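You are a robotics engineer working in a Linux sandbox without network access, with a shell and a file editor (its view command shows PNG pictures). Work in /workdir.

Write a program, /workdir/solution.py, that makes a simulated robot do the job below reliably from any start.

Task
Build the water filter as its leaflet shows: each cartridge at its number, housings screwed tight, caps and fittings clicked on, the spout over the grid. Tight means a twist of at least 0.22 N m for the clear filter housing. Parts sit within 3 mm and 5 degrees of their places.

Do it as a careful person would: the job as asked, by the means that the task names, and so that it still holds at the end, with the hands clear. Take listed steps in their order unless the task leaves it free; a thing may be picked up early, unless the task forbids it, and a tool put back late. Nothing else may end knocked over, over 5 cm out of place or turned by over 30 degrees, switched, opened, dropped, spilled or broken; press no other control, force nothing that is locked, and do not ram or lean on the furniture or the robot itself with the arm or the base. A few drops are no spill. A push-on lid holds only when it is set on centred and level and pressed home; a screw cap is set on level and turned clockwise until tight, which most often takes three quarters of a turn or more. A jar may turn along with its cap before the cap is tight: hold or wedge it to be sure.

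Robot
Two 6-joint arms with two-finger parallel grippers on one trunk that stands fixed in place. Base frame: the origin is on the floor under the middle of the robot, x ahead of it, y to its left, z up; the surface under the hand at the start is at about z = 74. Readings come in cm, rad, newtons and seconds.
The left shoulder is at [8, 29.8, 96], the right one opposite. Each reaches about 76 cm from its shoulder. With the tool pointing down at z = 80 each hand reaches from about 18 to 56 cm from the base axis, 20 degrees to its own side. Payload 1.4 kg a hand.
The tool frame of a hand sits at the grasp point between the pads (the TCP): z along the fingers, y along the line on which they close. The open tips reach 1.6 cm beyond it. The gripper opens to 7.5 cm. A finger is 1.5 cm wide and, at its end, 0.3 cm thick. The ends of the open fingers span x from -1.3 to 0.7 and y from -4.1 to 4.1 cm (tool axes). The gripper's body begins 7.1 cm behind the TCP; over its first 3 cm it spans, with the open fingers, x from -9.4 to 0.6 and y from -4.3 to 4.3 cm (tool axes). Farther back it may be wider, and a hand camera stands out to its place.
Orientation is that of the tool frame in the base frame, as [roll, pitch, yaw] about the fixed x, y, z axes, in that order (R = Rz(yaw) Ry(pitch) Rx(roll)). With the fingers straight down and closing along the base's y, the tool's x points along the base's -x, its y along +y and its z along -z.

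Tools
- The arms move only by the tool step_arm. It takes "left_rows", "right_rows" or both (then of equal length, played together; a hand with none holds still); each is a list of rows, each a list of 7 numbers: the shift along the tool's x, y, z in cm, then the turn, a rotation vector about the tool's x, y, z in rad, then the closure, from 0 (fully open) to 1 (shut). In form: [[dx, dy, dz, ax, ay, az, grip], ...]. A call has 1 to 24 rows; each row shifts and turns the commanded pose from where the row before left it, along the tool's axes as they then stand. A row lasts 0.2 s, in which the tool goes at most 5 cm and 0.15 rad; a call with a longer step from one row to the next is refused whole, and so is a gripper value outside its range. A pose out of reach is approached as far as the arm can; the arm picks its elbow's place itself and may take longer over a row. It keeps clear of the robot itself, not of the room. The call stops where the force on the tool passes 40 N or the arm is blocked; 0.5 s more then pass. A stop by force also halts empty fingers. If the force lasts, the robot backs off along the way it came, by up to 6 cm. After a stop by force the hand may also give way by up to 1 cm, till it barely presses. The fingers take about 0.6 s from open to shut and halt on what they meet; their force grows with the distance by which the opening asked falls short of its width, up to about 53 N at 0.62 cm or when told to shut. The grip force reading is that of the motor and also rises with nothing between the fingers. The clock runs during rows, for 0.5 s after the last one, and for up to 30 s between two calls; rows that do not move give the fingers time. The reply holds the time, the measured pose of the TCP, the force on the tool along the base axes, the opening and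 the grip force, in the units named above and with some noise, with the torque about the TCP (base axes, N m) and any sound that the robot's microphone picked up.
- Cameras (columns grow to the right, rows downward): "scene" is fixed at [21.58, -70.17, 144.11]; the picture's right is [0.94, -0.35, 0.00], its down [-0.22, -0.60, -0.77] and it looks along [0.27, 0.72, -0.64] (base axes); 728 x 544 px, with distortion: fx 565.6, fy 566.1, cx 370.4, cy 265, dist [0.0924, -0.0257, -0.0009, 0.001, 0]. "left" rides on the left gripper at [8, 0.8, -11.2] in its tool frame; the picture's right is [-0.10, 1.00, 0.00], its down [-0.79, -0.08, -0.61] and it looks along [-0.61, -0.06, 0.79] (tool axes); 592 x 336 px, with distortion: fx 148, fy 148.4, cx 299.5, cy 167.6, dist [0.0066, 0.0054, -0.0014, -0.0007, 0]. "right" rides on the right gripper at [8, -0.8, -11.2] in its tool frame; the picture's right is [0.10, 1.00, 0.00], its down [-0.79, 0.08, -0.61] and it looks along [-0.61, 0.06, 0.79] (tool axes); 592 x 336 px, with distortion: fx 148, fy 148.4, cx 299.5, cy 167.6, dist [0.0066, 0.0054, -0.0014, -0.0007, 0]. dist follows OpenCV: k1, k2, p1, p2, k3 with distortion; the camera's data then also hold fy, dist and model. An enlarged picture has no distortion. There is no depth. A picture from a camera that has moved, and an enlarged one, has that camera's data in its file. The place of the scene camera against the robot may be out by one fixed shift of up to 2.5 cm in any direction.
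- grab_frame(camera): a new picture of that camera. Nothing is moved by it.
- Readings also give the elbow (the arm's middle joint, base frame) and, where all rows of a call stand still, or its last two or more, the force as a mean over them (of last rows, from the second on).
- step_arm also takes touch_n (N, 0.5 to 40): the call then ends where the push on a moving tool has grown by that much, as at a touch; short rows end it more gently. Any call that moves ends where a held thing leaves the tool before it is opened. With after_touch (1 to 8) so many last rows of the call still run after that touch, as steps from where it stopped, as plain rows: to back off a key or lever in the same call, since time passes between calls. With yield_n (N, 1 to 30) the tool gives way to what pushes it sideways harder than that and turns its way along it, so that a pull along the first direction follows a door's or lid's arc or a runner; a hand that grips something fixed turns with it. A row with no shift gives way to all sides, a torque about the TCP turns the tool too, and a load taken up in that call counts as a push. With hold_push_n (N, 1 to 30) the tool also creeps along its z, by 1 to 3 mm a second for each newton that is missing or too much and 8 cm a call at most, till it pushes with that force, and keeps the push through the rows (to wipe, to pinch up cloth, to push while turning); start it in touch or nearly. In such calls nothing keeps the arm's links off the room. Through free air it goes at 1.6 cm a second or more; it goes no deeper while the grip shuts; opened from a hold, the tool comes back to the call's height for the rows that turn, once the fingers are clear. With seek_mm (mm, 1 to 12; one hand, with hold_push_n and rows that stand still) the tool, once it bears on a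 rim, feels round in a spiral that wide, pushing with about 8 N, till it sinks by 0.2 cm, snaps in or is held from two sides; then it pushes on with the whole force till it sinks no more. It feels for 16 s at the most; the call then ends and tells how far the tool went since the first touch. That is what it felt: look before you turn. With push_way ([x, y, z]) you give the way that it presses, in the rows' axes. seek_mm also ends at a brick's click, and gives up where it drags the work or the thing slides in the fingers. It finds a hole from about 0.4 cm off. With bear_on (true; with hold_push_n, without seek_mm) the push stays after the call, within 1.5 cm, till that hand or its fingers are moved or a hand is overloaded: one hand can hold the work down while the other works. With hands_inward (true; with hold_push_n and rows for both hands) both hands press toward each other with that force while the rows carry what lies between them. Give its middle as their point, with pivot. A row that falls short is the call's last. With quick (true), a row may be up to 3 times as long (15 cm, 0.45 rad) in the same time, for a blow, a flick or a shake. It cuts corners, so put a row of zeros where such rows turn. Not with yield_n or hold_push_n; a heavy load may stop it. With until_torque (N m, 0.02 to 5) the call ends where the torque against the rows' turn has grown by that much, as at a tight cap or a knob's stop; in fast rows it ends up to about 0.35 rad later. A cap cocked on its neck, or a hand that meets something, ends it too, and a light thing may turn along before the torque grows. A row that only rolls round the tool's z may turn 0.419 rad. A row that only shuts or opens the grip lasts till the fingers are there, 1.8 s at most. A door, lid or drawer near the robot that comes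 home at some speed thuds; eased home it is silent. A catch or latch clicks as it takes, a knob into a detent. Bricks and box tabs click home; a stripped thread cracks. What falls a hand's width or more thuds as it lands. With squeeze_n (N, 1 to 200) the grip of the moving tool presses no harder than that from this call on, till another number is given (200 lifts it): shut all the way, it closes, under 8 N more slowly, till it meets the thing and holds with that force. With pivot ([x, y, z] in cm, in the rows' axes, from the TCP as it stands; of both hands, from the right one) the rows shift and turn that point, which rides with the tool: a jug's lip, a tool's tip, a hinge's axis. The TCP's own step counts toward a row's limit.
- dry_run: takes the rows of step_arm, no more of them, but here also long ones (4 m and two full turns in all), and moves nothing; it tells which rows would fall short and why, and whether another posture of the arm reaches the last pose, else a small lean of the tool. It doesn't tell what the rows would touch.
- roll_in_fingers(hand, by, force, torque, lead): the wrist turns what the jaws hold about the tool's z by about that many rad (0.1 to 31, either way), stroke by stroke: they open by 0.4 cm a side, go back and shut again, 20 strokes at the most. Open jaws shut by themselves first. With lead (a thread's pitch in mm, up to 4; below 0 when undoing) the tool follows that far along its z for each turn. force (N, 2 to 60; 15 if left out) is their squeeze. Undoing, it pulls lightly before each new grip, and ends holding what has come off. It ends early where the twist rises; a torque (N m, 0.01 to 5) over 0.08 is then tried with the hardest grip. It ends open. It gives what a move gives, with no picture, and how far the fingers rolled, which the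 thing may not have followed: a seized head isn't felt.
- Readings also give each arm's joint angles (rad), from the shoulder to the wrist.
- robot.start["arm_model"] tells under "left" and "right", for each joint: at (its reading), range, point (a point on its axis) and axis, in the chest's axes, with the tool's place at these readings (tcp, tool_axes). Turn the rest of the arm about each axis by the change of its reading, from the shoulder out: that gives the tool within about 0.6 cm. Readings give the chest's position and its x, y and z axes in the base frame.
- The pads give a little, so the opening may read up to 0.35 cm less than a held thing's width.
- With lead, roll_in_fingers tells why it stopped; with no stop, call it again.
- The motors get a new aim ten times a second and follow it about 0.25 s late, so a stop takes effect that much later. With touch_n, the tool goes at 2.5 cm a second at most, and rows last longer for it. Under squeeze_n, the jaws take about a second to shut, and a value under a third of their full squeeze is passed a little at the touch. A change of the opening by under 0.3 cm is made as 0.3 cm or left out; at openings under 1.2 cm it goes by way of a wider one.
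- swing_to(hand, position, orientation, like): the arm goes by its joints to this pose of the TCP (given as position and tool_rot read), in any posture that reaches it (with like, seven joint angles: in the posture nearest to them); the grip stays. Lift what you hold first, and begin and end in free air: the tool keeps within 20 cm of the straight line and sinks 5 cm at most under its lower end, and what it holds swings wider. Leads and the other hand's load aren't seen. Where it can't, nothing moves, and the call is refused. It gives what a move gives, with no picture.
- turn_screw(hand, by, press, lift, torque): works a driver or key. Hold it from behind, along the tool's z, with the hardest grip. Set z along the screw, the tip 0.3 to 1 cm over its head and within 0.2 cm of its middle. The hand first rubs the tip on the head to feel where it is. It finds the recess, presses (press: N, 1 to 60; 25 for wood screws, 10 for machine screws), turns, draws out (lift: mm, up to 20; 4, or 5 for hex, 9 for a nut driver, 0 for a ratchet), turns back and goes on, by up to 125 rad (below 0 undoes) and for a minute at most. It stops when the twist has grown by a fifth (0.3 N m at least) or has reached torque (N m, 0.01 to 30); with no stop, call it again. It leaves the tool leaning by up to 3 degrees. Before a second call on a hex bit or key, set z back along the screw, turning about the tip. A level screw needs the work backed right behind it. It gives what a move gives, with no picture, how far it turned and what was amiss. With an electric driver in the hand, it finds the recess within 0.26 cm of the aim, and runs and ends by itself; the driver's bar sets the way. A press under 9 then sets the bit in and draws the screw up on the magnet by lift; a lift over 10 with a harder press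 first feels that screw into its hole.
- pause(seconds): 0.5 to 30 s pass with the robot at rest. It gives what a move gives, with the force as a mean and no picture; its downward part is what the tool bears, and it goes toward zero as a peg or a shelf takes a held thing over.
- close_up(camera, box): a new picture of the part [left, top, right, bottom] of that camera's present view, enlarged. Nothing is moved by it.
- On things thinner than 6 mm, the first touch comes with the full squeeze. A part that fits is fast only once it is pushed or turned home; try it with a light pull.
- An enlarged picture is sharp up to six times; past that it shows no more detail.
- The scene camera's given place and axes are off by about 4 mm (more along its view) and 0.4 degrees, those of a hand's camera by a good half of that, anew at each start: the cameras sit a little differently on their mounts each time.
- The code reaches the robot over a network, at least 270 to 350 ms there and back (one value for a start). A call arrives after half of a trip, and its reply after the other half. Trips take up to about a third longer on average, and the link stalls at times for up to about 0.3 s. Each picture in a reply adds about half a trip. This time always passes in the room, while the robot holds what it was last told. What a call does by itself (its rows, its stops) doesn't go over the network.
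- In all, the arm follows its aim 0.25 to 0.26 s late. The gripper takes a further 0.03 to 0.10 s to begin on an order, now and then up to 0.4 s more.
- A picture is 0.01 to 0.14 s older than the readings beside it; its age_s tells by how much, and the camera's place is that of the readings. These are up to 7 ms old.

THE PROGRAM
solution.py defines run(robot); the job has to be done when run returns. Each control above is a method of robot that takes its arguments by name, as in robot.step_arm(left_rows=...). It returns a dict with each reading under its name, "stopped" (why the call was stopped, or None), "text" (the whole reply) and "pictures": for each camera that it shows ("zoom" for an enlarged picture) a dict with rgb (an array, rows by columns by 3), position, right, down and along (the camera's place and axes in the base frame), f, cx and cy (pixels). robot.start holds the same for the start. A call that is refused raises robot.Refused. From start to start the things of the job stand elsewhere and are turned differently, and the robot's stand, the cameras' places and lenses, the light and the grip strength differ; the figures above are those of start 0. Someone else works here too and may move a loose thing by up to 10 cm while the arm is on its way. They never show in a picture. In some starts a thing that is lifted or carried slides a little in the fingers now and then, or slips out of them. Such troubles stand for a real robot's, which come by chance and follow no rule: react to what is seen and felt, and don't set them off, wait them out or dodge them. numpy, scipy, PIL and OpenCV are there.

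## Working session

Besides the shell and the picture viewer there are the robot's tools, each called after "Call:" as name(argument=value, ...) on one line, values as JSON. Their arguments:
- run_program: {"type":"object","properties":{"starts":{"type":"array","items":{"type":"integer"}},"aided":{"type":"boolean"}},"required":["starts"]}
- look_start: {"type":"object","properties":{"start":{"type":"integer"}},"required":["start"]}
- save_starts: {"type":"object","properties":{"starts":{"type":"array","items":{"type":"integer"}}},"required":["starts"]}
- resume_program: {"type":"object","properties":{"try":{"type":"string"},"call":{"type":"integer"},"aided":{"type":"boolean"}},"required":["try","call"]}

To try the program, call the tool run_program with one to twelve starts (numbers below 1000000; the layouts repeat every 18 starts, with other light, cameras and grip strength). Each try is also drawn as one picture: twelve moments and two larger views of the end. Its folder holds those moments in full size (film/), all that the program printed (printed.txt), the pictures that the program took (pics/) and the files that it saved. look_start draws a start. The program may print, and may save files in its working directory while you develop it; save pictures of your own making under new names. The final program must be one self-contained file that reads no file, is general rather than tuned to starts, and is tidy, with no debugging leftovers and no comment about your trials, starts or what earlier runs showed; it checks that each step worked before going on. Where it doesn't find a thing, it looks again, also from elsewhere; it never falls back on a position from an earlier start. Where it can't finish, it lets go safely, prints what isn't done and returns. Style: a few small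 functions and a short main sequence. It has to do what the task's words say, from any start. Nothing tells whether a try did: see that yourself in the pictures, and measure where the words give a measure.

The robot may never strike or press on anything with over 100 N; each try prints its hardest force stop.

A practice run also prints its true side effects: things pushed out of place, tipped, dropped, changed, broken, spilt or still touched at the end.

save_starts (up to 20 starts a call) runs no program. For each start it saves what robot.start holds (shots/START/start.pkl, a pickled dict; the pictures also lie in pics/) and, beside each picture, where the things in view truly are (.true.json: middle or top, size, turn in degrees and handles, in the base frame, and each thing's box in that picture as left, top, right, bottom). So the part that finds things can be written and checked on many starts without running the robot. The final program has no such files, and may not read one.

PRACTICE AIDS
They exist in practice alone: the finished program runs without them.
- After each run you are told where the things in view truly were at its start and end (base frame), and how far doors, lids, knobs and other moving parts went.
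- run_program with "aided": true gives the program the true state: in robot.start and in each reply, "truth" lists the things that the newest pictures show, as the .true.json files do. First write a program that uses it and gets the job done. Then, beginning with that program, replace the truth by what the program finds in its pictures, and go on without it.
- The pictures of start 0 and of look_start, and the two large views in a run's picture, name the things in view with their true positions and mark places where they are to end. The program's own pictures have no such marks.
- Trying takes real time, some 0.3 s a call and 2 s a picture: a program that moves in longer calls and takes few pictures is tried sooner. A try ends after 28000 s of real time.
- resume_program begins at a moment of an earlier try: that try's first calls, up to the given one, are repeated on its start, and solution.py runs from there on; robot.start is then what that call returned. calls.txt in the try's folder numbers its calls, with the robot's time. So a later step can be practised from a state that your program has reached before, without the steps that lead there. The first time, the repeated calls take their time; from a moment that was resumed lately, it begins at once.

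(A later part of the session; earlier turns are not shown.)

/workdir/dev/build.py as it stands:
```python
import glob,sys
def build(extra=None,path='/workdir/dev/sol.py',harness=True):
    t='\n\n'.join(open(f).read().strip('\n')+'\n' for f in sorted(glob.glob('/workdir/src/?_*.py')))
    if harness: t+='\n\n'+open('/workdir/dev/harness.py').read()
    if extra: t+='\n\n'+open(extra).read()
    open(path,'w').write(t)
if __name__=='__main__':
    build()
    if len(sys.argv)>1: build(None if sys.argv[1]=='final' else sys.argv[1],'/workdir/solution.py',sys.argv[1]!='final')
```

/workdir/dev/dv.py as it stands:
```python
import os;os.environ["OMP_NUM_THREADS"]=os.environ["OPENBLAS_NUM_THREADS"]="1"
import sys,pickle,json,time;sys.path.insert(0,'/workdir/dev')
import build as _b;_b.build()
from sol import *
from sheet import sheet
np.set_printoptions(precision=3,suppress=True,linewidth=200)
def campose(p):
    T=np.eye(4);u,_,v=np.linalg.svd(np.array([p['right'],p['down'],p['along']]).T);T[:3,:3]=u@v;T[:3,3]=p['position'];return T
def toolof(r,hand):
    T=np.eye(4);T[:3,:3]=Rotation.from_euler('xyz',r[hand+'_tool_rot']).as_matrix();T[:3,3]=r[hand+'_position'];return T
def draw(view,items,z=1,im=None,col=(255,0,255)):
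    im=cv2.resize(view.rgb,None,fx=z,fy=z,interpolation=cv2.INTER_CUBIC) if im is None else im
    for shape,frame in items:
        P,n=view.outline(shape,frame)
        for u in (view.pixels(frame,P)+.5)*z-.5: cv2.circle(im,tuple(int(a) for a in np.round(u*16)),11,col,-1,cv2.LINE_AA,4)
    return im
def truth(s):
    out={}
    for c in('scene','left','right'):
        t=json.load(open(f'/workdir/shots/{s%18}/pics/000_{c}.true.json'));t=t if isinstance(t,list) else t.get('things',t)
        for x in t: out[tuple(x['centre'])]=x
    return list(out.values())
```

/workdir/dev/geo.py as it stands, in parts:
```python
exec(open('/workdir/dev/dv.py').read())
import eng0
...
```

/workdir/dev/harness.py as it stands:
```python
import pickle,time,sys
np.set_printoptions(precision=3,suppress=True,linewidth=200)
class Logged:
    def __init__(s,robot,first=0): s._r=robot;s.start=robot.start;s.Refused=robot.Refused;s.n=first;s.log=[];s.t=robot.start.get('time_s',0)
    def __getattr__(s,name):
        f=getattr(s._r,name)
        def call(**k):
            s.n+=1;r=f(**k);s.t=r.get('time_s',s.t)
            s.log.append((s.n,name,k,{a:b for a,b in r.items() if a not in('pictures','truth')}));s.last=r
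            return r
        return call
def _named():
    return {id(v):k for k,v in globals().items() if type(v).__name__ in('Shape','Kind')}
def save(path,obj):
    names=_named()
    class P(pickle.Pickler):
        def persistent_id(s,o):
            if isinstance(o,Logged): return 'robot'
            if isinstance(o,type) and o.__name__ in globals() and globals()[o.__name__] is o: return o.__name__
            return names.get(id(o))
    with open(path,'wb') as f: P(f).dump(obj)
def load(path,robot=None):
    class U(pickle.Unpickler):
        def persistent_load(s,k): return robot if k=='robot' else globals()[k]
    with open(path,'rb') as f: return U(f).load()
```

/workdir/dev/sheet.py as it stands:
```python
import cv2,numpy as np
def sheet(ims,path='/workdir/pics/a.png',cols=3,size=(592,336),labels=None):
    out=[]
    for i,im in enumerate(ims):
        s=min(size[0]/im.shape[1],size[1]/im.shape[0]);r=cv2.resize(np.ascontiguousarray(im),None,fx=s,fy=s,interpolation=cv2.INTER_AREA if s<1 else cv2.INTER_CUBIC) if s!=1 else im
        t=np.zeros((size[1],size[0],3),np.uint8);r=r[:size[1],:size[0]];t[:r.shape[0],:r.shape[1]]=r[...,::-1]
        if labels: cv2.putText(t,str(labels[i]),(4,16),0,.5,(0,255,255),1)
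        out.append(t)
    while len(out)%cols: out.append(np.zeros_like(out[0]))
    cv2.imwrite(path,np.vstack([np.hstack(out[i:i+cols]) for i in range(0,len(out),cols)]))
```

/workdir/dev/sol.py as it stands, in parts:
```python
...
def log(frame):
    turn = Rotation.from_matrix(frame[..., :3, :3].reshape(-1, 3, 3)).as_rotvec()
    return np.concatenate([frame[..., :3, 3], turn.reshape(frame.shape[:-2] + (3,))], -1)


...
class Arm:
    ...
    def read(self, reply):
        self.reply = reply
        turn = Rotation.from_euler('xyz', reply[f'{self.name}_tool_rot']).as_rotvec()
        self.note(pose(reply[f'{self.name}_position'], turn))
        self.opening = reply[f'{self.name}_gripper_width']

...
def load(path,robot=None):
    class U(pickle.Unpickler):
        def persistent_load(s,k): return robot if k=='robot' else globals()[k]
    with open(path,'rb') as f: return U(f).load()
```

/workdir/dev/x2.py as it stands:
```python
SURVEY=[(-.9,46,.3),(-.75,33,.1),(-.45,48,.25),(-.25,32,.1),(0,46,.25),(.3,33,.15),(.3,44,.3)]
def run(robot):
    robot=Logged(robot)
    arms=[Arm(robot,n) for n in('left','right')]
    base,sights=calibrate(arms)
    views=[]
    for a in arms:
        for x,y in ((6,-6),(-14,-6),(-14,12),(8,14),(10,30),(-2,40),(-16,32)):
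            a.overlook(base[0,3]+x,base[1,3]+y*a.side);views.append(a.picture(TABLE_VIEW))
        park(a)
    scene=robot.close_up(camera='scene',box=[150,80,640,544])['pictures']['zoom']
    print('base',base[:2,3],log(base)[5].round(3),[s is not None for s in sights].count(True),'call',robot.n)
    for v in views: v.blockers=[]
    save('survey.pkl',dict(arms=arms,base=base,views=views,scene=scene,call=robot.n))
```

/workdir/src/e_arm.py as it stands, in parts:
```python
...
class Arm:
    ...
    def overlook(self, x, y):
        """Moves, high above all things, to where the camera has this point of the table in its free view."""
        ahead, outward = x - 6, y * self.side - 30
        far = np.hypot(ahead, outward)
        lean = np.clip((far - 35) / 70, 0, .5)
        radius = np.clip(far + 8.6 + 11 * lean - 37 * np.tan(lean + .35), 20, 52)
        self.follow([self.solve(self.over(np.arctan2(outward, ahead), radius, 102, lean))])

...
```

```bash
cd /workdir; sed -i 's|lean = np.clip((far - 35) / 70, 0, .5)|lean = np.clip((far - 25) / 90, .05, .5)|; s|np.tan(lean + .35), 20, 52|np.tan(lean + .27), 20, 52|' src/e_arm.py; cd dev; python build.py x2.py
```

```text
(no output)
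```

Call:
run_program(starts=[3,9,10,11,12,13,14,15,16,17])

```text
start 3: the program ran to its end; ended at 144 s after 74 calls; force stops 0; side effects: none; picture: runs/010_start3/film.png
truly, at the start (base frame, cm): red seal ring middle [47.0, -7.9, 76.0], turned -90.0 degrees; white filter cartridge middle [33.4, 41.5, 79.1], turned 36.0 degrees; red seal ring middle [47.0, -16.3, 76.0], turned -90.0 degrees; black filter cartridge middle [32.2, 48.4, 79.1], turned 141.0 degrees; red seal ring middle [47.0, -24.7, 76.0], turned -90.0 degrees; orange filter cartridge middle [33.9, 30.2, 79.1], turned 49.0 degrees; grey drip dish middle [21.3, -13.7, 74.8], turned -64.0 degrees; steel drip grid middle [28.8, -27.0, 75.1], turned -17.0 degrees; blue end cap middle [24.1, 31.0, 74.7], turned 81.0 degrees; clear filter housing middle [48.6, 31.3, 76.9], turned 47.0 degrees; blue end cap middle [22.1, 37.5, 74.7], turned 76.0 degrees; clear filter housing middle [51.1, 39.7, 79.8], turned -103.0 degrees; blue end cap middle [18.0, 44.3, 74.7], turned -35.0 degrees; clear filter housing middle [48.5, 50.2, 76.9], turned -27.0 degrees; curved spout middle [36.8, -4.8, 75.4], turned 69.0 degrees; black flow knob middle [51.5, 1.2, 75.2], turned 87.0 degrees
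truly, at the end (base frame, cm): red seal ring middle [47.0, -7.9, 76.0], turned -90.0 degrees; white filter cartridge middle [33.4, 41.5, 79.1], turned 36.0 degrees; red seal ring middle [47.0, -16.3, 76.0], turned -90.0 degrees; black filter cartridge middle [32.2, 48.4, 79.1], turned 141.0 degrees; red seal ring middle [47.0, -24.7, 76.0], turned -90.0 degrees; orange filter cartridge middle [33.9, 30.2, 79.1], turned 49.0 degrees; grey drip dish middle [21.3, -13.7, 74.8], turned -64.0 degrees; steel drip grid middle [28.8, -27.0, 75.1], turned -17.0 degrees; blue end cap middle [24.1, 31.0, 74.7], turned 81.0 degrees; clear filter housing middle [48.6, 31.3, 76.9], turned 47.0 degrees; blue end cap middle [22.1, 37.5, 74.7], turned 76.0 degrees; clear filter housing middle [51.1, 39.7, 79.8], turned -103.0 degrees; blue end cap middle [18.0, 44.3, 74.7], turned -35.0 degrees; clear filter housing middle [48.5, 50.2, 76.9], turned -27.0 degrees; curved spout middle [36.8, -4.8, 75.4], turned 69.0 degrees; black flow knob middle [51.5, 1.2, 75.2], turned 87.0 degrees
base [39.079 10.641] -0.029 12 call 74

start 9: the program ran to its end; ended at 148 s after 71 calls; force stops 0; side effects: none; picture: runs/010_start9/film.png
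truly, at the start (base frame, cm): red seal ring middle [48.9, -18.0, 76.0], turned -96.0 degrees; white filter cartridge middle [36.2, 32.1, 79.1], turned 130.0 degrees; red seal ring middle [48.1, -26.3, 76.0], turned -96.0 degrees; black filter cartridge middle [44.1, 32.1, 79.1], turned -110.0 degrees; red seal ring middle [47.3, -34.7, 76.0], turned -96.0 degrees; orange filter cartridge middle [30.9, 22.7, 79.1], turned 165.0 degrees; grey drip dish middle [21.1, -9.9, 74.8], turned 59.0 degrees; steel drip grid middle [35.0, -37.6, 75.1], turned -173.0 degrees; blue end cap middle [21.4, 9.1, 74.7], turned 67.0 degrees; clear filter housing middle [42.9, 21.6, 76.9], turned -154.0 degrees; blue end cap middle [20.3, 26.1, 74.7], turned -80.0 degrees; clear filter housing middle [55.2, 28.3, 76.9], turned 165.0 degrees; blue end cap middle [27.2, 37.3, 74.7], turned 39.0 degrees; clear filter housing middle [59.3, 41.4, 76.9], turned -46.0 degrees; curved spout middle [38.4, -21.8, 75.9], turned -136.0 degrees; black flow knob middle [24.1, -18.5, 75.2], turned 157.0 degrees
truly, at the end (base frame, cm): red seal ring middle [48.9, -18.0, 76.0], turned -96.0 degrees; white filter cartridge middle [36.2, 32.1, 79.1], turned 130.0 degrees; red seal ring middle [48.1, -26.3, 76.0], turned -96.0 degrees; black filter cartridge middle [44.1, 32.1, 79.1], turned -110.0 degrees; red seal ring middle [47.3, -34.7, 76.0], turned -96.0 degrees; orange filter cartridge middle [30.9, 22.7, 79.1], turned 165.0 degrees; grey drip dish middle [21.1, -9.9, 74.8], turned 59.0 degrees; steel drip grid middle [35.0, -37.6, 75.1], turned -173.0 degrees; blue end cap middle [21.4, 9.1, 74.7], turned 67.0 degrees; clear filter housing middle [42.9, 21.6, 76.9], turned -154.0 degrees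; blue end cap middle [20.3, 26.1, 74.7], turned -80.0 degrees; clear filter housing middle [55.2, 28.3, 76.9], turned 165.0 degrees; blue end cap middle [27.2, 37.3, 74.7], turned 39.0 degrees; clear filter housing middle [59.3, 41.4, 76.9], turned -46.0 degrees; curved spout middle [38.4, -21.8, 75.9], turned -136.0 degrees; black flow knob middle [24.1, -18.5, 75.2], turned 157.0 degrees
base [36.965  1.236] -0.014 12 call 71

start 10: the program ran to its end; ended at 142 s after 70 calls; force stops 0; side effects: none; picture: runs/010_start10/film.png
truly, at the start (base frame, cm): red seal ring middle [53.8, -13.2, 76.0], turned -87.0 degrees; white filter cartridge middle [38.3, 37.2, 79.1], turned 152.0 degrees; red seal ring middle [48.9, -20.8, 75.9], turned -119.0 degrees; black filter cartridge middle [37.8, 43.9, 79.1], turned 145.0 degrees; red seal ring middle [54.7, -30.0, 76.0], turned -87.0 degrees; orange filter cartridge middle [41.9, 27.9, 79.1], turned -158.0 degrees; grey drip dish middle [28.4, -17.2, 74.8], turned 58.0 degrees; steel drip grid middle [35.9, -31.2, 75.1], turned 28.0 degrees; blue end cap middle [30.8, 25.0, 74.7], turned -137.0 degrees; clear filter housing middle [49.6, 29.0, 76.9], turned 52.0 degrees; blue end cap middle [31.9, 33.7, 74.7], turned 4.0 degrees; clear filter housing middle [65.3, 33.5, 76.9], turned -21.0 degrees; blue end cap middle [31.0, 39.9, 74.7], turned -66.0 degrees; clear filter housing middle [50.9, 42.1, 79.8], turned -100.0 degrees; curved spout middle [45.7, -21.9, 75.5], turned 101.0 degrees; black flow knob middle [45.6, -28.4, 75.2], turned -91.0 degrees
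truly, at the end (base frame, cm): red seal ring middle [53.8, -13.2, 76.0], turned -87.0 degrees; white filter cartridge middle [38.3, 37.2, 79.1], turned 152.0 degrees; red seal ring middle [48.9, -20.8, 75.9], turned -119.0 degrees; black filter cartridge middle [37.8, 43.9, 79.1], turned 145.0 degrees; red seal ring middle [54.7, -30.0, 76.0], turned -87.0 degrees; orange filter cartridge middle [41.9, 27.9, 79.1], turned -158.0 degrees; grey drip dish middle [28.4, -17.2, 74.8], turned 58.0 degrees; steel drip grid middle [35.9, -31.2, 75.1], turned 28.0 degrees; blue end cap middle [30.8, 25.0, 74.7], turned -137.0 degrees; clear filter housing middle [49.6, 29.0, 76.9], turned 52.0 degrees; blue end cap middle [31.9, 33.7, 74.7], turned 4.0 degrees; clear filter housing middle [65.3, 33.5, 76.9], turned -21.0 degrees; blue end cap middle [31.0, 39.9, 74.7], turned -66.0 degrees; clear filter housing middle [50.9, 42.1, 79.8], turned -100.0 degrees; curved spout middle [45.7, -21.9, 75.5], turned 101.0 degrees; black flow knob middle [45.6, -28.4, 75.2], turned -91.0 degrees
base [43.106  7.208] 0.011 12 call 70

start 11: the program ran to its end; ended at 140 s after 70 calls; force stops 0; side effects: none; picture: runs/010_start11/film.png
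truly, at the start (base frame, cm): red seal ring middle [49.9, -15.1, 76.0], turned -72.0 degrees; white filter cartridge middle [46.6, 38.0, 79.1], turned 151.0 degrees; red seal ring middle [52.5, -23.1, 76.0], turned -72.0 degrees; black filter cartridge middle [39.3, 29.7, 79.1], turned -5.0 degrees; red seal ring middle [55.1, -31.1, 76.0], turned -72.0 degrees; orange filter cartridge middle [47.9, 27.7, 79.1], turned 63.0 degrees; grey drip dish middle [28.5, -3.3, 74.8], turned 5.0 degrees; steel drip grid middle [28.3, -27.6, 75.1], turned 173.0 degrees; blue end cap middle [32.7, 29.7, 74.7], turned 43.0 degrees; clear filter housing middle [60.5, 25.7, 76.9], turned -164.0 degrees; blue end cap middle [32.3, 39.3, 74.7], turned 179.0 degrees; clear filter housing middle [56.5, 34.5, 79.8], turned -90.0 degrees; blue end cap middle [40.0, 40.4, 74.7], turned 134.0 degrees; clear filter housing middle [61.0, 42.6, 76.9], turned 24.0 degrees; curved spout middle [43.6, -20.8, 75.7], turned -25.0 degrees; black flow knob middle [35.7, -29.1, 75.2], turned 78.0 degrees
truly, at the end (base frame, cm): red seal ring middle [49.9, -15.1, 76.0], turned -72.0 degrees; white filter cartridge middle [46.6, 38.0, 79.1], turned 151.0 degrees; red seal ring middle [52.5, -23.1, 76.0], turned -72.0 degrees; black filter cartridge middle [39.3, 29.7, 79.1], turned -5.0 degrees; red seal ring middle [55.1, -31.1, 76.0], turned -72.0 degrees; orange filter cartridge middle [47.9, 27.7, 79.1], turned 63.0 degrees; grey drip dish middle [28.5, -3.3, 74.8], turned 5.0 degrees; steel drip grid middle [28.3, -27.6, 75.1], turned 173.0 degrees; blue end cap middle [32.7, 29.7, 74.7], turned 43.0 degrees; clear filter housing middle [60.5, 25.7, 76.9], turned -164.0 degrees; blue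 end cap middle [32.3, 39.3, 74.7], turned 179.0 degrees; clear filter housing middle [56.5, 34.5, 79.8], turned -90.0 degrees; blue end cap middle [40.0, 40.4, 74.7], turned 134.0 degrees; clear filter housing middle [61.0, 42.6, 76.9], turned 24.0 degrees; curved spout middle [43.6, -20.8, 75.7], turned -25.0 degrees; black flow knob middle [35.7, -29.1, 75.2], turned 78.0 degrees
base [47.608  6.5  ] -0.006 12 call 70

start 12: the program ran to its end; ended at 146 s after 70 calls; force stops 0; side effects: none; picture: runs/010_start12/film.png
truly, at the start (base frame, cm): red seal ring middle [59.4, -14.5, 76.0], turned -95.0 degrees; white filter cartridge middle [48.2, 36.6, 79.1], turned -148.0 degrees; red seal ring middle [58.7, -22.9, 76.0], turned -95.0 degrees; black filter cartridge middle [32.6, 30.4, 79.1], turned -72.0 degrees; red seal ring middle [58.0, -31.3, 76.0], turned -95.0 degrees; orange filter cartridge middle [46.5, 25.8, 79.1], turned -140.0 degrees; grey drip dish middle [35.3, -14.0, 74.8], turned 54.0 degrees; steel drip grid middle [34.7, -26.0, 75.1], turned 160.0 degrees; blue end cap middle [29.2, 11.8, 74.7], turned -169.0 degrees; clear filter housing middle [57.7, 25.8, 76.9], turned 86.0 degrees; blue end cap middle [40.2, 30.0, 74.7], turned -140.0 degrees; clear filter housing middle [56.5, 34.5, 79.8], turned -90.0 degrees; blue end cap middle [40.9, 40.0, 74.7], turned -24.0 degrees; clear filter housing middle [70.1, 42.3, 76.9], turned -73.0 degrees; curved spout middle [50.2, -18.8, 76.1], turned 150.0 degrees; black flow knob middle [45.9, -31.5, 75.2], turned 59.0 degrees
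truly, at the end (base frame, cm): red seal ring middle [59.4, -14.5, 76.0], turned -95.0 degrees; white filter cartridge middle [48.2, 36.6, 79.1], turned -148.0 degrees; red seal ring middle [58.7, -22.9, 76.0], turned -95.0 degrees; black filter cartridge middle [32.6, 30.4, 79.1], turned -72.0 degrees; red seal ring middle [58.0, -31.3, 76.0], turned -95.0 degrees; orange filter cartridge middle [46.5, 25.8, 79.1], turned -140.0 degrees; grey drip dish middle [35.3, -14.0, 74.8], turned 54.0 degrees; steel drip grid middle [34.7, -26.0, 75.1], turned 160.0 degrees; blue end cap middle [29.2, 11.8, 74.7], turned -169.0 degrees; clear filter housing middle [57.7, 25.8, 76.9], turned 86.0 degrees; blue end cap middle [40.2, 30.0, 74.7], turned -140.0 degrees; clear filter housing middle [56.5, 34.5, 79.8], turned -90.0 degrees; blue end cap middle [40.9, 40.0, 74.7], turned -24.0 degrees; clear filter housing middle [70.1, 42.3, 76.9], turned -73.0 degrees; curved spout middle [50.2, -18.8, 76.1], turned 150.0 degrees; black flow knob middle [45.9, -31.5, 75.2], turned 59.0 degrees
base [47.439  7.799] 0.027 12 call 70

start 13: the program ran to its end; ended at 132 s after 70 calls; force stops 0; side effects: none; picture: runs/010_start13/film.png
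truly, at the start (base frame, cm): red seal ring middle [57.0, -17.9, 76.0], turned -90.0 degrees; white filter cartridge middle [37.1, 32.2, 79.1], turned -160.0 degrees; red seal ring middle [57.0, -26.3, 76.0], turned -90.0 degrees; black filter cartridge middle [44.0, 38.5, 79.1], turned -86.0 degrees; red seal ring middle [57.0, -34.7, 76.0], turned -90.0 degrees; orange filter cartridge middle [49.2, 21.0, 79.1], turned -93.0 degrees; grey drip dish middle [37.2, -23.5, 74.8], turned 177.0 degrees; steel drip grid middle [48.3, -35.1, 75.1], turned -93.0 degrees; blue end cap middle [30.4, 4.8, 74.7], turned 114.0 degrees; clear filter housing middle [57.9, 19.9, 79.8], turned -82.0 degrees; blue end cap middle [31.2, 15.6, 74.7], turned -111.0 degrees; clear filter housing middle [59.2, 27.8, 76.9], turned 54.0 degrees; blue end cap middle [28.9, 28.0, 74.7], turned 103.0 degrees; clear filter housing middle [56.6, 40.4, 76.9], turned -106.0 degrees; curved spout middle [46.1, -14.4, 75.2], turned 62.0 degrees; black flow knob middle [34.1, -8.6, 75.2], turned 126.0 degrees
truly, at the end (base frame, cm): red seal ring middle [57.0, -17.9, 76.0], turned -90.0 degrees; white filter cartridge middle [37.1, 32.2, 79.1], turned -160.0 degrees; red seal ring middle [57.0, -26.3, 76.0], turned -90.0 degrees; black filter cartridge middle [44.0, 38.5, 79.1], turned -86.0 degrees; red seal ring middle [57.0, -34.7, 76.0], turned -90.0 degrees; orange filter cartridge middle [49.2, 21.0, 79.1], turned -93.0 degrees; grey drip dish middle [37.2, -23.5, 74.8], turned 177.0 degrees; steel drip grid middle [48.3, -35.1, 75.1], turned -93.0 degrees; blue end cap middle [30.4, 4.8, 74.7], turned 114.0 degrees; clear filter housing middle [57.9, 19.9, 79.8], turned -82.0 degrees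; blue end cap middle [31.2, 15.6, 74.7], turned -111.0 degrees; clear filter housing middle [59.2, 27.8, 76.9], turned 54.0 degrees; blue end cap middle [28.9, 28.0, 74.7], turned 103.0 degrees; clear filter housing middle [56.6, 40.4, 76.9], turned -106.0 degrees; curved spout middle [46.1, -14.4, 75.2], turned 62.0 degrees; black flow knob middle [34.1, -8.6, 75.2], turned 126.0 degrees
base [49.79   1.353] -0.004 12 call 70

start 14: the program ran to its end; ended at 129 s after 70 calls; force stops 0; side effects: none; picture: runs/010_start14/film.png
truly, at the start (base frame, cm): red seal ring middle [54.6, -11.9, 76.0], turned -82.0 degrees; white filter cartridge middle [48.5, 28.4, 79.1], turned 161.0 degrees; red seal ring middle [55.8, -20.2, 76.0], turned -82.0 degrees; black filter cartridge middle [50.5, 42.0, 79.1], turned -23.0 degrees; red seal ring middle [57.0, -28.5, 76.0], turned -82.0 degrees; orange filter cartridge middle [42.0, 27.7, 79.1], turned -115.0 degrees; grey drip dish middle [32.4, 3.6, 74.8], turned 132.0 degrees; steel drip grid middle [30.6, -26.3, 75.1], turned 166.0 degrees; blue end cap middle [34.6, 21.1, 74.7], turned 96.0 degrees; clear filter housing middle [57.2, 26.7, 79.8], turned -87.0 degrees; blue end cap middle [34.1, 34.0, 74.7], turned -40.0 degrees; clear filter housing middle [66.4, 30.8, 79.8], turned -103.0 degrees; blue end cap middle [44.3, 33.9, 74.7], turned -179.0 degrees; clear filter housing middle [62.0, 45.0, 76.9], turned -159.0 degrees; curved spout middle [46.8, -22.0, 75.5], turned 77.0 degrees; black flow knob middle [29.1, -9.9, 75.2], turned 67.0 degrees
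truly, at the end (base frame, cm): red seal ring middle [54.6, -11.9, 76.0], turned -82.0 degrees; white filter cartridge middle [48.5, 28.4, 79.1], turned 161.0 degrees; red seal ring middle [55.8, -20.2, 76.0], turned -82.0 degrees; black filter cartridge middle [50.5, 42.0, 79.1], turned -23.0 degrees; red seal ring middle [57.0, -28.5, 76.0], turned -82.0 degrees; orange filter cartridge middle [42.0, 27.7, 79.1], turned -115.0 degrees; grey drip dish middle [32.4, 3.6, 74.8], turned 132.0 degrees; steel drip grid middle [30.6, -26.3, 75.1], turned 166.0 degrees; blue end cap middle [34.6, 21.1, 74.7], turned 96.0 degrees; clear filter housing middle [57.2, 26.7, 79.8], turned -87.0 degrees; blue end cap middle [34.1, 34.0, 74.7], turned -40.0 degrees; clear filter housing middle [66.4, 30.8, 79.8], turned -103.0 degrees; blue end cap middle [44.3, 33.9, 74.7], turned -179.0 degrees; clear filter housing middle [62.0, 45.0, 76.9], turned -159.0 degrees; curved spout middle [46.8, -22.0, 75.5], turned 77.0 degrees; black flow knob middle [29.1, -9.9, 75.2], turned 67.0 degrees
base [48.52   7.105] 0.014 12 call 70

start 15: the program ran to its end; ended at 136 s after 70 calls; force stops 0; side effects: none; picture: runs/010_start15/film.png
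truly, at the start (base frame, cm): red seal ring middle [62.1, -18.5, 76.0], turned -90.0 degrees; white filter cartridge middle [47.0, 27.3, 79.1], turned 1.0 degrees; red seal ring middle [62.1, -26.9, 76.0], turned -90.0 degrees; black filter cartridge middle [53.3, 32.4, 79.1], turned 33.0 degrees; red seal ring middle [62.2, -35.3, 76.0], turned -90.0 degrees; orange filter cartridge middle [53.1, 24.4, 79.1], turned 62.0 degrees; grey drip dish middle [37.3, -19.7, 74.8], turned -24.0 degrees; steel drip grid middle [47.8, -35.9, 75.1], turned -44.0 degrees; blue end cap middle [35.0, 15.1, 74.7], turned 13.0 degrees; clear filter housing middle [63.3, 21.2, 76.9], turned 16.0 degrees; blue end cap middle [35.6, 25.5, 74.7], turned -22.0 degrees; clear filter housing middle [65.8, 29.5, 76.9], turned 129.0 degrees; blue end cap middle [40.1, 31.4, 74.7], turned -99.0 degrees; clear filter housing middle [66.9, 42.4, 76.9], turned -48.0 degrees; curved spout middle [48.3, -21.1, 75.7], turned 96.0 degrees; black flow knob middle [36.1, -32.6, 75.2], turned 81.0 degrees
truly, at the end (base frame, cm): red seal ring middle [62.1, -18.5, 76.0], turned -90.0 degrees; white filter cartridge middle [47.0, 27.3, 79.1], turned 1.0 degrees; red seal ring middle [62.1, -26.9, 76.0], turned -90.0 degrees; black filter cartridge middle [53.3, 32.4, 79.1], turned 33.0 degrees; red seal ring middle [62.2, -35.3, 76.0], turned -90.0 degrees; orange filter cartridge middle [53.1, 24.4, 79.1], turned 62.0 degrees; grey drip dish middle [37.3, -19.7, 74.8], turned -24.0 degrees; steel drip grid middle [47.8, -35.9, 75.1], turned -44.0 degrees; blue end cap middle [35.0, 15.1, 74.7], turned 13.0 degrees; clear filter housing middle [63.3, 21.2, 76.9], turned 16.0 degrees; blue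 end cap middle [35.6, 25.5, 74.7], turned -22.0 degrees; clear filter housing middle [65.8, 29.5, 76.9], turned 129.0 degrees; blue end cap middle [40.1, 31.4, 74.7], turned -99.0 degrees; clear filter housing middle [66.9, 42.4, 76.9], turned -48.0 degrees; curved spout middle [48.3, -21.1, 75.7], turned 96.0 degrees; black flow knob middle [36.1, -32.6, 75.2], turned 81.0 degrees
base [53.949  2.5  ] 0.012 12 call 70

start 16: the program ran to its end; ended at 141 s after 71 calls; force stops 0; side effects: none; picture: runs/010_start16/film.png
truly, at the start (base frame, cm): red seal ring middle [64.5, -12.5, 76.0], turned -101.0 degrees; white filter cartridge middle [39.2, 21.0, 79.1], turned -74.0 degrees; red seal ring middle [62.9, -20.7, 76.0], turned -101.0 degrees; black filter cartridge middle [44.8, 43.2, 79.1], turned 150.0 degrees; red seal ring middle [61.3, -29.0, 76.0], turned -101.0 degrees; orange filter cartridge middle [49.5, 25.7, 79.1], turned 157.0 degrees; grey drip dish middle [37.7, -11.2, 74.8], turned -39.0 degrees; steel drip grid middle [36.8, -30.4, 75.1], turned 52.0 degrees; blue end cap middle [33.8, 13.7, 74.7], turned -26.0 degrees; clear filter housing middle [62.7, 26.0, 76.9], turned -175.0 degrees; blue end cap middle [35.6, 27.3, 74.7], turned 52.0 degrees; clear filter housing middle [61.5, 34.5, 79.8], turned -90.0 degrees; blue end cap middle [42.1, 32.4, 74.7], turned -58.0 degrees; clear filter housing middle [58.1, 45.0, 76.9], turned -32.0 degrees; curved spout middle [47.2, -21.2, 75.2], turned -11.0 degrees; black flow knob middle [49.9, -32.2, 75.2], turned -105.0 degrees
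truly, at the end (base frame, cm): red seal ring middle [64.5, -12.5, 76.0], turned -101.0 degrees; white filter cartridge middle [39.2, 21.0, 79.1], turned -74.0 degrees; red seal ring middle [62.9, -20.7, 76.0], turned -101.0 degrees; black filter cartridge middle [44.8, 43.2, 79.1], turned 150.0 degrees; red seal ring middle [61.3, -29.0, 76.0], turned -101.0 degrees; orange filter cartridge middle [49.5, 25.7, 79.1], turned 157.0 degrees; grey drip dish middle [37.7, -11.2, 74.8], turned -39.0 degrees; steel drip grid middle [36.8, -30.4, 75.1], turned 52.0 degrees; blue end cap middle [33.8, 13.7, 74.7], turned -26.0 degrees; clear filter housing middle [62.7, 26.0, 76.9], turned -175.0 degrees; blue end cap middle [35.6, 27.3, 74.7], turned 52.0 degrees; clear filter housing middle [61.5, 34.5, 79.8], turned -90.0 degrees; blue end cap middle [42.1, 32.4, 74.7], turned -58.0 degrees; clear filter housing middle [58.1, 45.0, 76.9], turned -32.0 degrees; curved spout middle [47.2, -21.2, 75.2], turned -11.0 degrees; black flow knob middle [49.9, -32.2, 75.2], turned -105.0 degrees
base [52.751  7.902] 0.02 12 call 71

start 17: the program ran to its end; ended at 145 s after 72 calls; force stops 0; side effects: none; picture: runs/010_start17/film.png
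truly, at the start (base frame, cm): red seal ring middle [51.3, -27.7, 76.0], turned -84.0 degrees; white filter cartridge middle [30.6, 12.8, 79.1], turned 62.0 degrees; red seal ring middle [52.3, -36.0, 76.0], turned -84.0 degrees; black filter cartridge middle [47.6, 29.2, 79.1], turned -127.0 degrees; red seal ring middle [53.2, -44.4, 76.0], turned -84.0 degrees; orange filter cartridge middle [45.0, 11.4, 79.1], turned -93.0 degrees; grey drip dish middle [24.6, -13.5, 74.8], turned -80.0 degrees; steel drip grid middle [35.1, -46.0, 75.1], turned -180.0 degrees; blue end cap middle [23.0, -2.9, 74.7], turned 43.0 degrees; clear filter housing middle [53.2, 10.8, 79.8], turned -97.0 degrees; blue end cap middle [21.1, 10.8, 74.7], turned 50.0 degrees; clear filter housing middle [62.7, 18.9, 79.8], turned -98.0 degrees; blue end cap middle [25.9, 25.3, 74.7], turned 37.0 degrees; clear filter housing middle [44.0, 18.8, 79.8], turned -67.0 degrees; curved spout middle [34.1, -38.9, 75.8], turned -113.0 degrees; black flow knob middle [26.6, -26.0, 75.2], turned 154.0 degrees
truly, at the end (base frame, cm): red seal ring middle [51.3, -27.7, 76.0], turned -84.0 degrees; white filter cartridge middle [30.6, 12.8, 79.1], turned 62.0 degrees; red seal ring middle [52.3, -36.0, 76.0], turned -84.0 degrees; black filter cartridge middle [47.6, 29.2, 79.1], turned -127.0 degrees; red seal ring middle [53.2, -44.4, 76.0], turned -84.0 degrees; orange filter cartridge middle [45.0, 11.4, 79.1], turned -93.0 degrees; grey drip dish middle [24.6, -13.5, 74.8], turned -80.0 degrees; steel drip grid middle [35.1, -46.0, 75.1], turned -180.0 degrees; blue end cap middle [23.0, -2.9, 74.7], turned 43.0 degrees; clear filter housing middle [53.2, 10.8, 79.8], turned -97.0 degrees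; blue end cap middle [21.1, 10.8, 74.7], turned 50.0 degrees; clear filter housing middle [62.7, 18.9, 79.8], turned -98.0 degrees; blue end cap middle [25.9, 25.3, 74.7], turned 37.0 degrees; clear filter housing middle [44.0, 18.8, 79.8], turned -67.0 degrees; curved spout middle [34.1, -38.9, 75.8], turned -113.0 degrees; black flow knob middle [26.6, -26.0, 75.2], turned 154.0 degrees
base [43.681 -8.379] -0.012 12 call 72
```

```bash
cd /workdir
cat >> dev/dv.py <<'E'
def rundir(s): return f'/workdir/runs/{"009" if s in (0,1,2,4,5,6,7,8) else "010"}_start{s}'
def survey(s): return load(rundir(s)+'/survey.pkl')
E
cat > /tmp/m1.py <<'E'
exec(open('/workdir/dev/dv.py').read())
ims=[];res=[]
for s in (0,1,2,4,5,6,7,8):
    moves,lg=load(rundir(s)+'/moves.pkl')
    segs=[]
    for m in moves:
        if m[1]=='big': segs.append([])
        segs[-1].append(m)
    for k,seg in enumerate(segs):
        aim=np.array([m[2] for m in seg])*1e3;q=np.array([m[3] for m in seg])*1e3
        w=[i for i,m in enumerate(seg) if m[1]=='wait']
        row=[]
        for j in range(6):
            best=None
            for f in np.arange(0,16,.5):
                p=[q[0,j]];lag=aim[:,j]-q[:,j];b0=(lag.max()+lag.min())/2
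                for b in b0+np.arange(-3,3.1,.5):
                    p=np.clip(q[:-1,j],aim[1:,j]-b-f,aim[1:,j]-b+f);e=np.sqrt(((p-q[1:,j])**2).mean())
                    if best is None or e<best[2]: best=(f,b,e)
            row.append(best)
        res.append((s,k,np.array(row),np.abs(q[w]-q[np.array(w)-1]).max(0)))
        if s in(0,5):
            for j in range(6):
                im=np.full((170,260,3),255,np.uint8);lo=min(aim[:,j].min(),q[:,j].min());hi=max(aim[:,j].max(),q[:,j].max())
                for a,c in((aim,(255,0,0)),(q,(0,0,255))):
                    P=np.c_[np.arange(len(a))*13+10,160-(a[:,j]-lo)/(hi-lo)*140].astype(np.int32);cv2.polylines(im,[P],False,c,1,cv2.LINE_AA)
                cv2.putText(im,f'{s}.{k} j{j+1} range {hi-lo:.0f}',(5,12),0,.4,(0,0,0));ims.append(im)
R=np.array([r[2] for r in res])
for k in range(4):
    print('posture',k,'f',R[k::4,:,0].mean(0),'+-',R[k::4,:,0].std(0),'bias',R[k::4,:,1].mean(0),'err',R[k::4,:,2].mean(0))
print('wait',np.mean([r[3] for r in res],0))
sheet(ims[:24],cols=6,size=(260,170))
E
python /tmp/m1.py
```

```text
posture 0 f [ 1.062  3.625  1.625 10.812  9.25  10.438] +- [0.39  1.495 0.65  1.273 1.225 1.014] bias [ 0.581 -0.425 -1.173 -2.746 -1.323  1.249] err [1.176 1.889 4.478 3.361 2.46  1.675]
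posture 1 f [0.812 4.562 3.25  8.75  8.688 9.625] +- [0.348 1.356 1.936 2.136 1.853 2.19 ] bias [ 0.541 -1.425  0.591 -3.489  0.416  0.628] err [1.305 2.12  3.716 3.208 2.073 1.908]
posture 2 f [ 0.812  5.25   1.375 12.062  8.438 10.25 ] +- [0.556 1.658 2.301 1.402 2.083 1.346] bias [-0.314 -1.025  1.86  -4.828  2.286 -1.566] err [1.    1.905 3.804 3.45  2.36  2.196]
posture 3 f [0.75  3.812 1.188 8.125 9.062 8.75 ] +- [0.559 1.391 1.413 2.274 1.31  1.803] bias [-0.822 -2.476  2.126 -4.406  0.312  0.015] err [1.239 2.203 3.789 3.08  1.927 2.236]
wait [0.875 1.697 2.976 3.754 2.489 1.994]
```

View /workdir/pics/a.png

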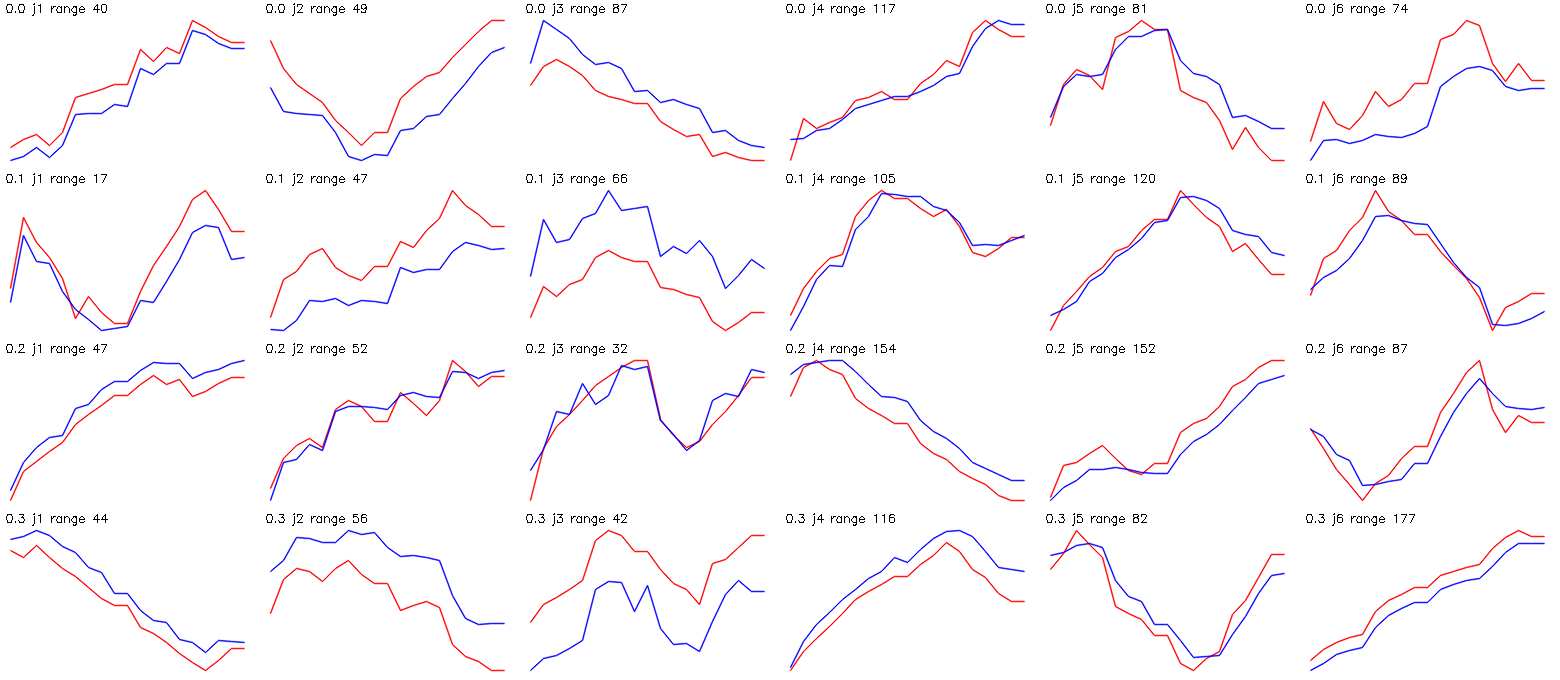

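```bash
cd /workdir; cat > /tmp/m2.py <<'E'
exec(open('/workdir/dev/dv.py').read())
X=[];Y=[];A=[];B=[]
for s in (0,1,2,4,5,6,7,8):
    moves,lg=load(rundir(s)+'/moves.pkl')
    segs=[]
    for m in moves:
        if m[1]=='big': segs.append([])
        segs[-1].append(m)
    for seg in segs:
        aim=np.array([m[2] for m in seg])*1e3;q=np.array([m[3] for m in seg])*1e3
        lag=aim-q;lag-=(lag.max(0)+lag.min(0))/2
        for i,m in enumerate(seg):
            if m[1]=='wait': X.append([aim[i-1]-aim[i-2],q[i-1]-q[i-2],lag[i-1]]);Y.append(q[i]-q[i-1])
            elif i>1 and m[1]=='small': A.append([aim[i]-aim[i-1],lag[i-1],aim[i-1]-aim[i-2]]);B.append(q[i]-q[i-1])
for X,Y in((X,Y),(A,B)):
  X=np.array(X);Y=np.array(Y)
  for j in range(6):
    M=np.c_[X[:,:,j],np.ones(len(X))];c=np.linalg.lstsq(M,Y[:,j],rcond=None)[0];M2=np.c_[M,X[:,0,:]];c2=np.linalg.lstsq(M2,Y[:,j],rcond=None)[0]
    print(j+1,c,Y[:,j].std().round(2),(M@c-Y[:,j]).std().round(2),c2[4:],(M2@c2-Y[:,j]).std().round(2))
for n,name,k,r in lg[75:80]: print(r['time_s'],r['left_position'],r['left_joint angles'],r['left_ft_force'])
print(lg[78][3]['text'])
E
python /tmp/m2.py
```

```text
1 [ 0.125 -0.142  0.103  0.072] 0.8 0.73 [ 0.066  0.032  0.003 -0.002  0.009 -0.007] 0.71
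2 [-0.03   0.041  0.22  -0.047] 1.66 1.38 [ 0.071 -0.016  0.098 -0.007 -0.    -0.009] 1.31
3 [-0.189  0.07   0.271  0.115] 2.85 2.62 [-0.133 -0.088 -0.107 -0.003 -0.006 -0.028] 2.58
4 [-0.022  0.01   0.243  0.562] 3.25 2.51 [-0.019 -0.041  0.061 -0.006  0.014  0.02 ] 2.49
5 [ 0.074 -0.058  0.156  0.321] 2.23 1.73 [-0.026  0.025  0.064 -0.004  0.032 -0.026] 1.69
6 [-0.033  0.078  0.111  0.029] 1.78 1.33 [-0.002  0.075  0.031 -0.004 -0.008 -0.016] 1.3
1 [0.864 0.599 0.001 0.108] 3.6 1.28 [ 0.431  0.011 -0.003  0.005 -0.007  0.009] 1.27
2 [ 0.644  0.509 -0.024  0.212] 5.27 2.72 [-0.008  0.323 -0.01  -0.007 -0.004  0.003] 2.72
3 [ 0.916  0.686 -0.025  0.106] 7.22 4.33 [ 0.061 -0.023  0.46   0.028 -0.01  -0.005] 4.3
4 [0.535 0.508 0.026 0.542] 10.72 4.17 [-0.016 -0.022 -0.031  0.268  0.006 -0.018] 4.15
5 [0.584 0.523 0.    0.324] 10.1 3.07 [-0.083  0.017  0.013 -0.015  0.29  -0.003] 3.04
6 [0.54  0.51  0.012 0.239] 9.84 3.06 [-0.024 -0.076  0.     0.001 -0.007  0.268] 3.03
153.5 [53.78, 4.14, 91.31] [0.511, 0.714, 0.0, 1.192, 0.637, 1.611, -0.035] [-3.4, 1.8, -0.7]
154.6 [53.56, 4.2, 91.08] [0.513, 0.716, 0.0, 1.192, 0.646, 1.609, -0.044] [2.1, -0.3, 1.2]
155.6 [52.85, 4.13, 90.15] [0.517, 0.728, 0.0, 1.196, 0.665, 1.593, -0.056] [-0.7, 0.6, 0.8]
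156.7 [52.6, 4.31, 89.64] [0.515, 0.733, 0.0, 1.203, 0.668, 1.592, -0.061] [-3.2, 1.8, 0.3]
157.7 [52.29, 4.58, 89.27] [0.517, 0.731, 0.0, 1.215, 0.674, 1.593, -0.075] [3.0, -1.2, 0.5]
time_s: 156.7
left_position: [52.6, 4.31, 89.64]
left_tool_rot: [3.084, 0.535, 2.554]
left_ft_force: [-3.2, 1.8, 0.3]
left_ft_torque: [-0.05, -0.05, 0.03]
left_gripper_width: 7.5
left_finger_force: 0.1
left_joint angles: [0.515, 0.733, 0.0, 1.203, 0.668, 1.592, -0.061]
left_elbow: [23.11, 20.3, 115.59]
right_position: [23.72, -43.96, 102.2]
right_tool_rot: [3.106, 0.154, 2.396]
right_ft_force: [1.2, -0.9, 0.3]
right_ft_torque: [-0.03, -0.04, 0.04]
right_gripper_width: 7.5
right_finger_force: 0.1
right_joint angles: [-0.696, -0.138, 0.0, 1.773, 1.353, 1.543, 0.047]
right_elbow: [4.71, -28.91, 122.12]
left joints allow a turn about the tool's z of: [1.92, -2.094]
chest position: [0.01, 0.0, 95.99]
chest axes: [[1.0, 0.0, 0.0], [0.0, 1.0, 0.0], [0.0, 0.0, 1.0]]
```

```bash
cd /workdir; cat > /tmp/m3.py <<'E'
exec(open('/workdir/dev/dv.py').read())
D=[];J=[]
for s in (0,1,2,4,5,6,7,8):
    moves,lg=load(rundir(s)+'/moves.pkl')
    for i,(n,name,k,r) in enumerate(lg):
        if name=='step_arm':
            h='left' if 'left_rows' in k else 'right';rows=np.array(k[h+'_rows'])
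            if len(rows)==3 and not rows[:,:6].any():
                a,b=toolof(lg[i-1][3],h),toolof(r,h);D.append([*(b-a)[:3,3]*10,np.degrees(norm(log(inv(a)@b)[3:]))])
                o='right' if h=='left' else 'left';a,b=toolof(lg[i-1][3],o),toolof(r,o);D[-1]+=[norm((b-a)[:3,3])*10]
                J.append(np.array(r[h+'_joint angles'])-lg[i-1][3][h+'_joint angles'])
D=np.array(D);print(D.std(0),D.mean(0));print(D[:12]);J=np.array(J)*1e3;print(J.std(0));print(np.corrcoef(J[:,[0,1,3,4,5,6]].T).round(1))
E
python /tmp/m3.py
```

```text
[0.438 0.349 0.406 0.11  0.054] [-0.02  -0.077  0.139  0.179  0.034]
[[-0.2   -0.1   -0.1    0.237  0.   ]
 [ 0.3   -0.2   -0.4    0.     0.   ]
 [ 0.1   -0.3    0.     0.142  0.1  ]
 [ 0.1    0.6    0.9    0.257  0.1  ]
 [ 0.7    0.4    0.4    0.229  0.1  ]
 [ 0.1   -0.1    0.     0.229  0.   ]
 [-0.8    0.     0.3    0.115  0.   ]
 [ 0.4   -0.4   -0.1    0.128  0.   ]
 [-0.3    0.5   -0.2    0.162  0.1  ]
 [ 0.5   -0.4    0.2    0.256  0.1  ]
 [ 0.5   -0.3    0.2    0.42   0.   ]
 [ 0.2   -0.2    0.     0.115  0.   ]]
[1.171 1.644 0.    2.193 2.797 1.924 1.586]
[[ 1.  -0.4  0.1 -0.2  0.4 -0. ]
 [-0.4  1.  -0.6  0.4 -0.1 -0.1]
 [ 0.1 -0.6  1.  -0.7  0.   0.2]
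 [-0.2  0.4 -0.7  1.  -0.1 -0.2]
 [ 0.4 -0.1  0.  -0.1  1.   0.1]
 [-0.  -0.1  0.2 -0.2  0.1  1. ]]
```

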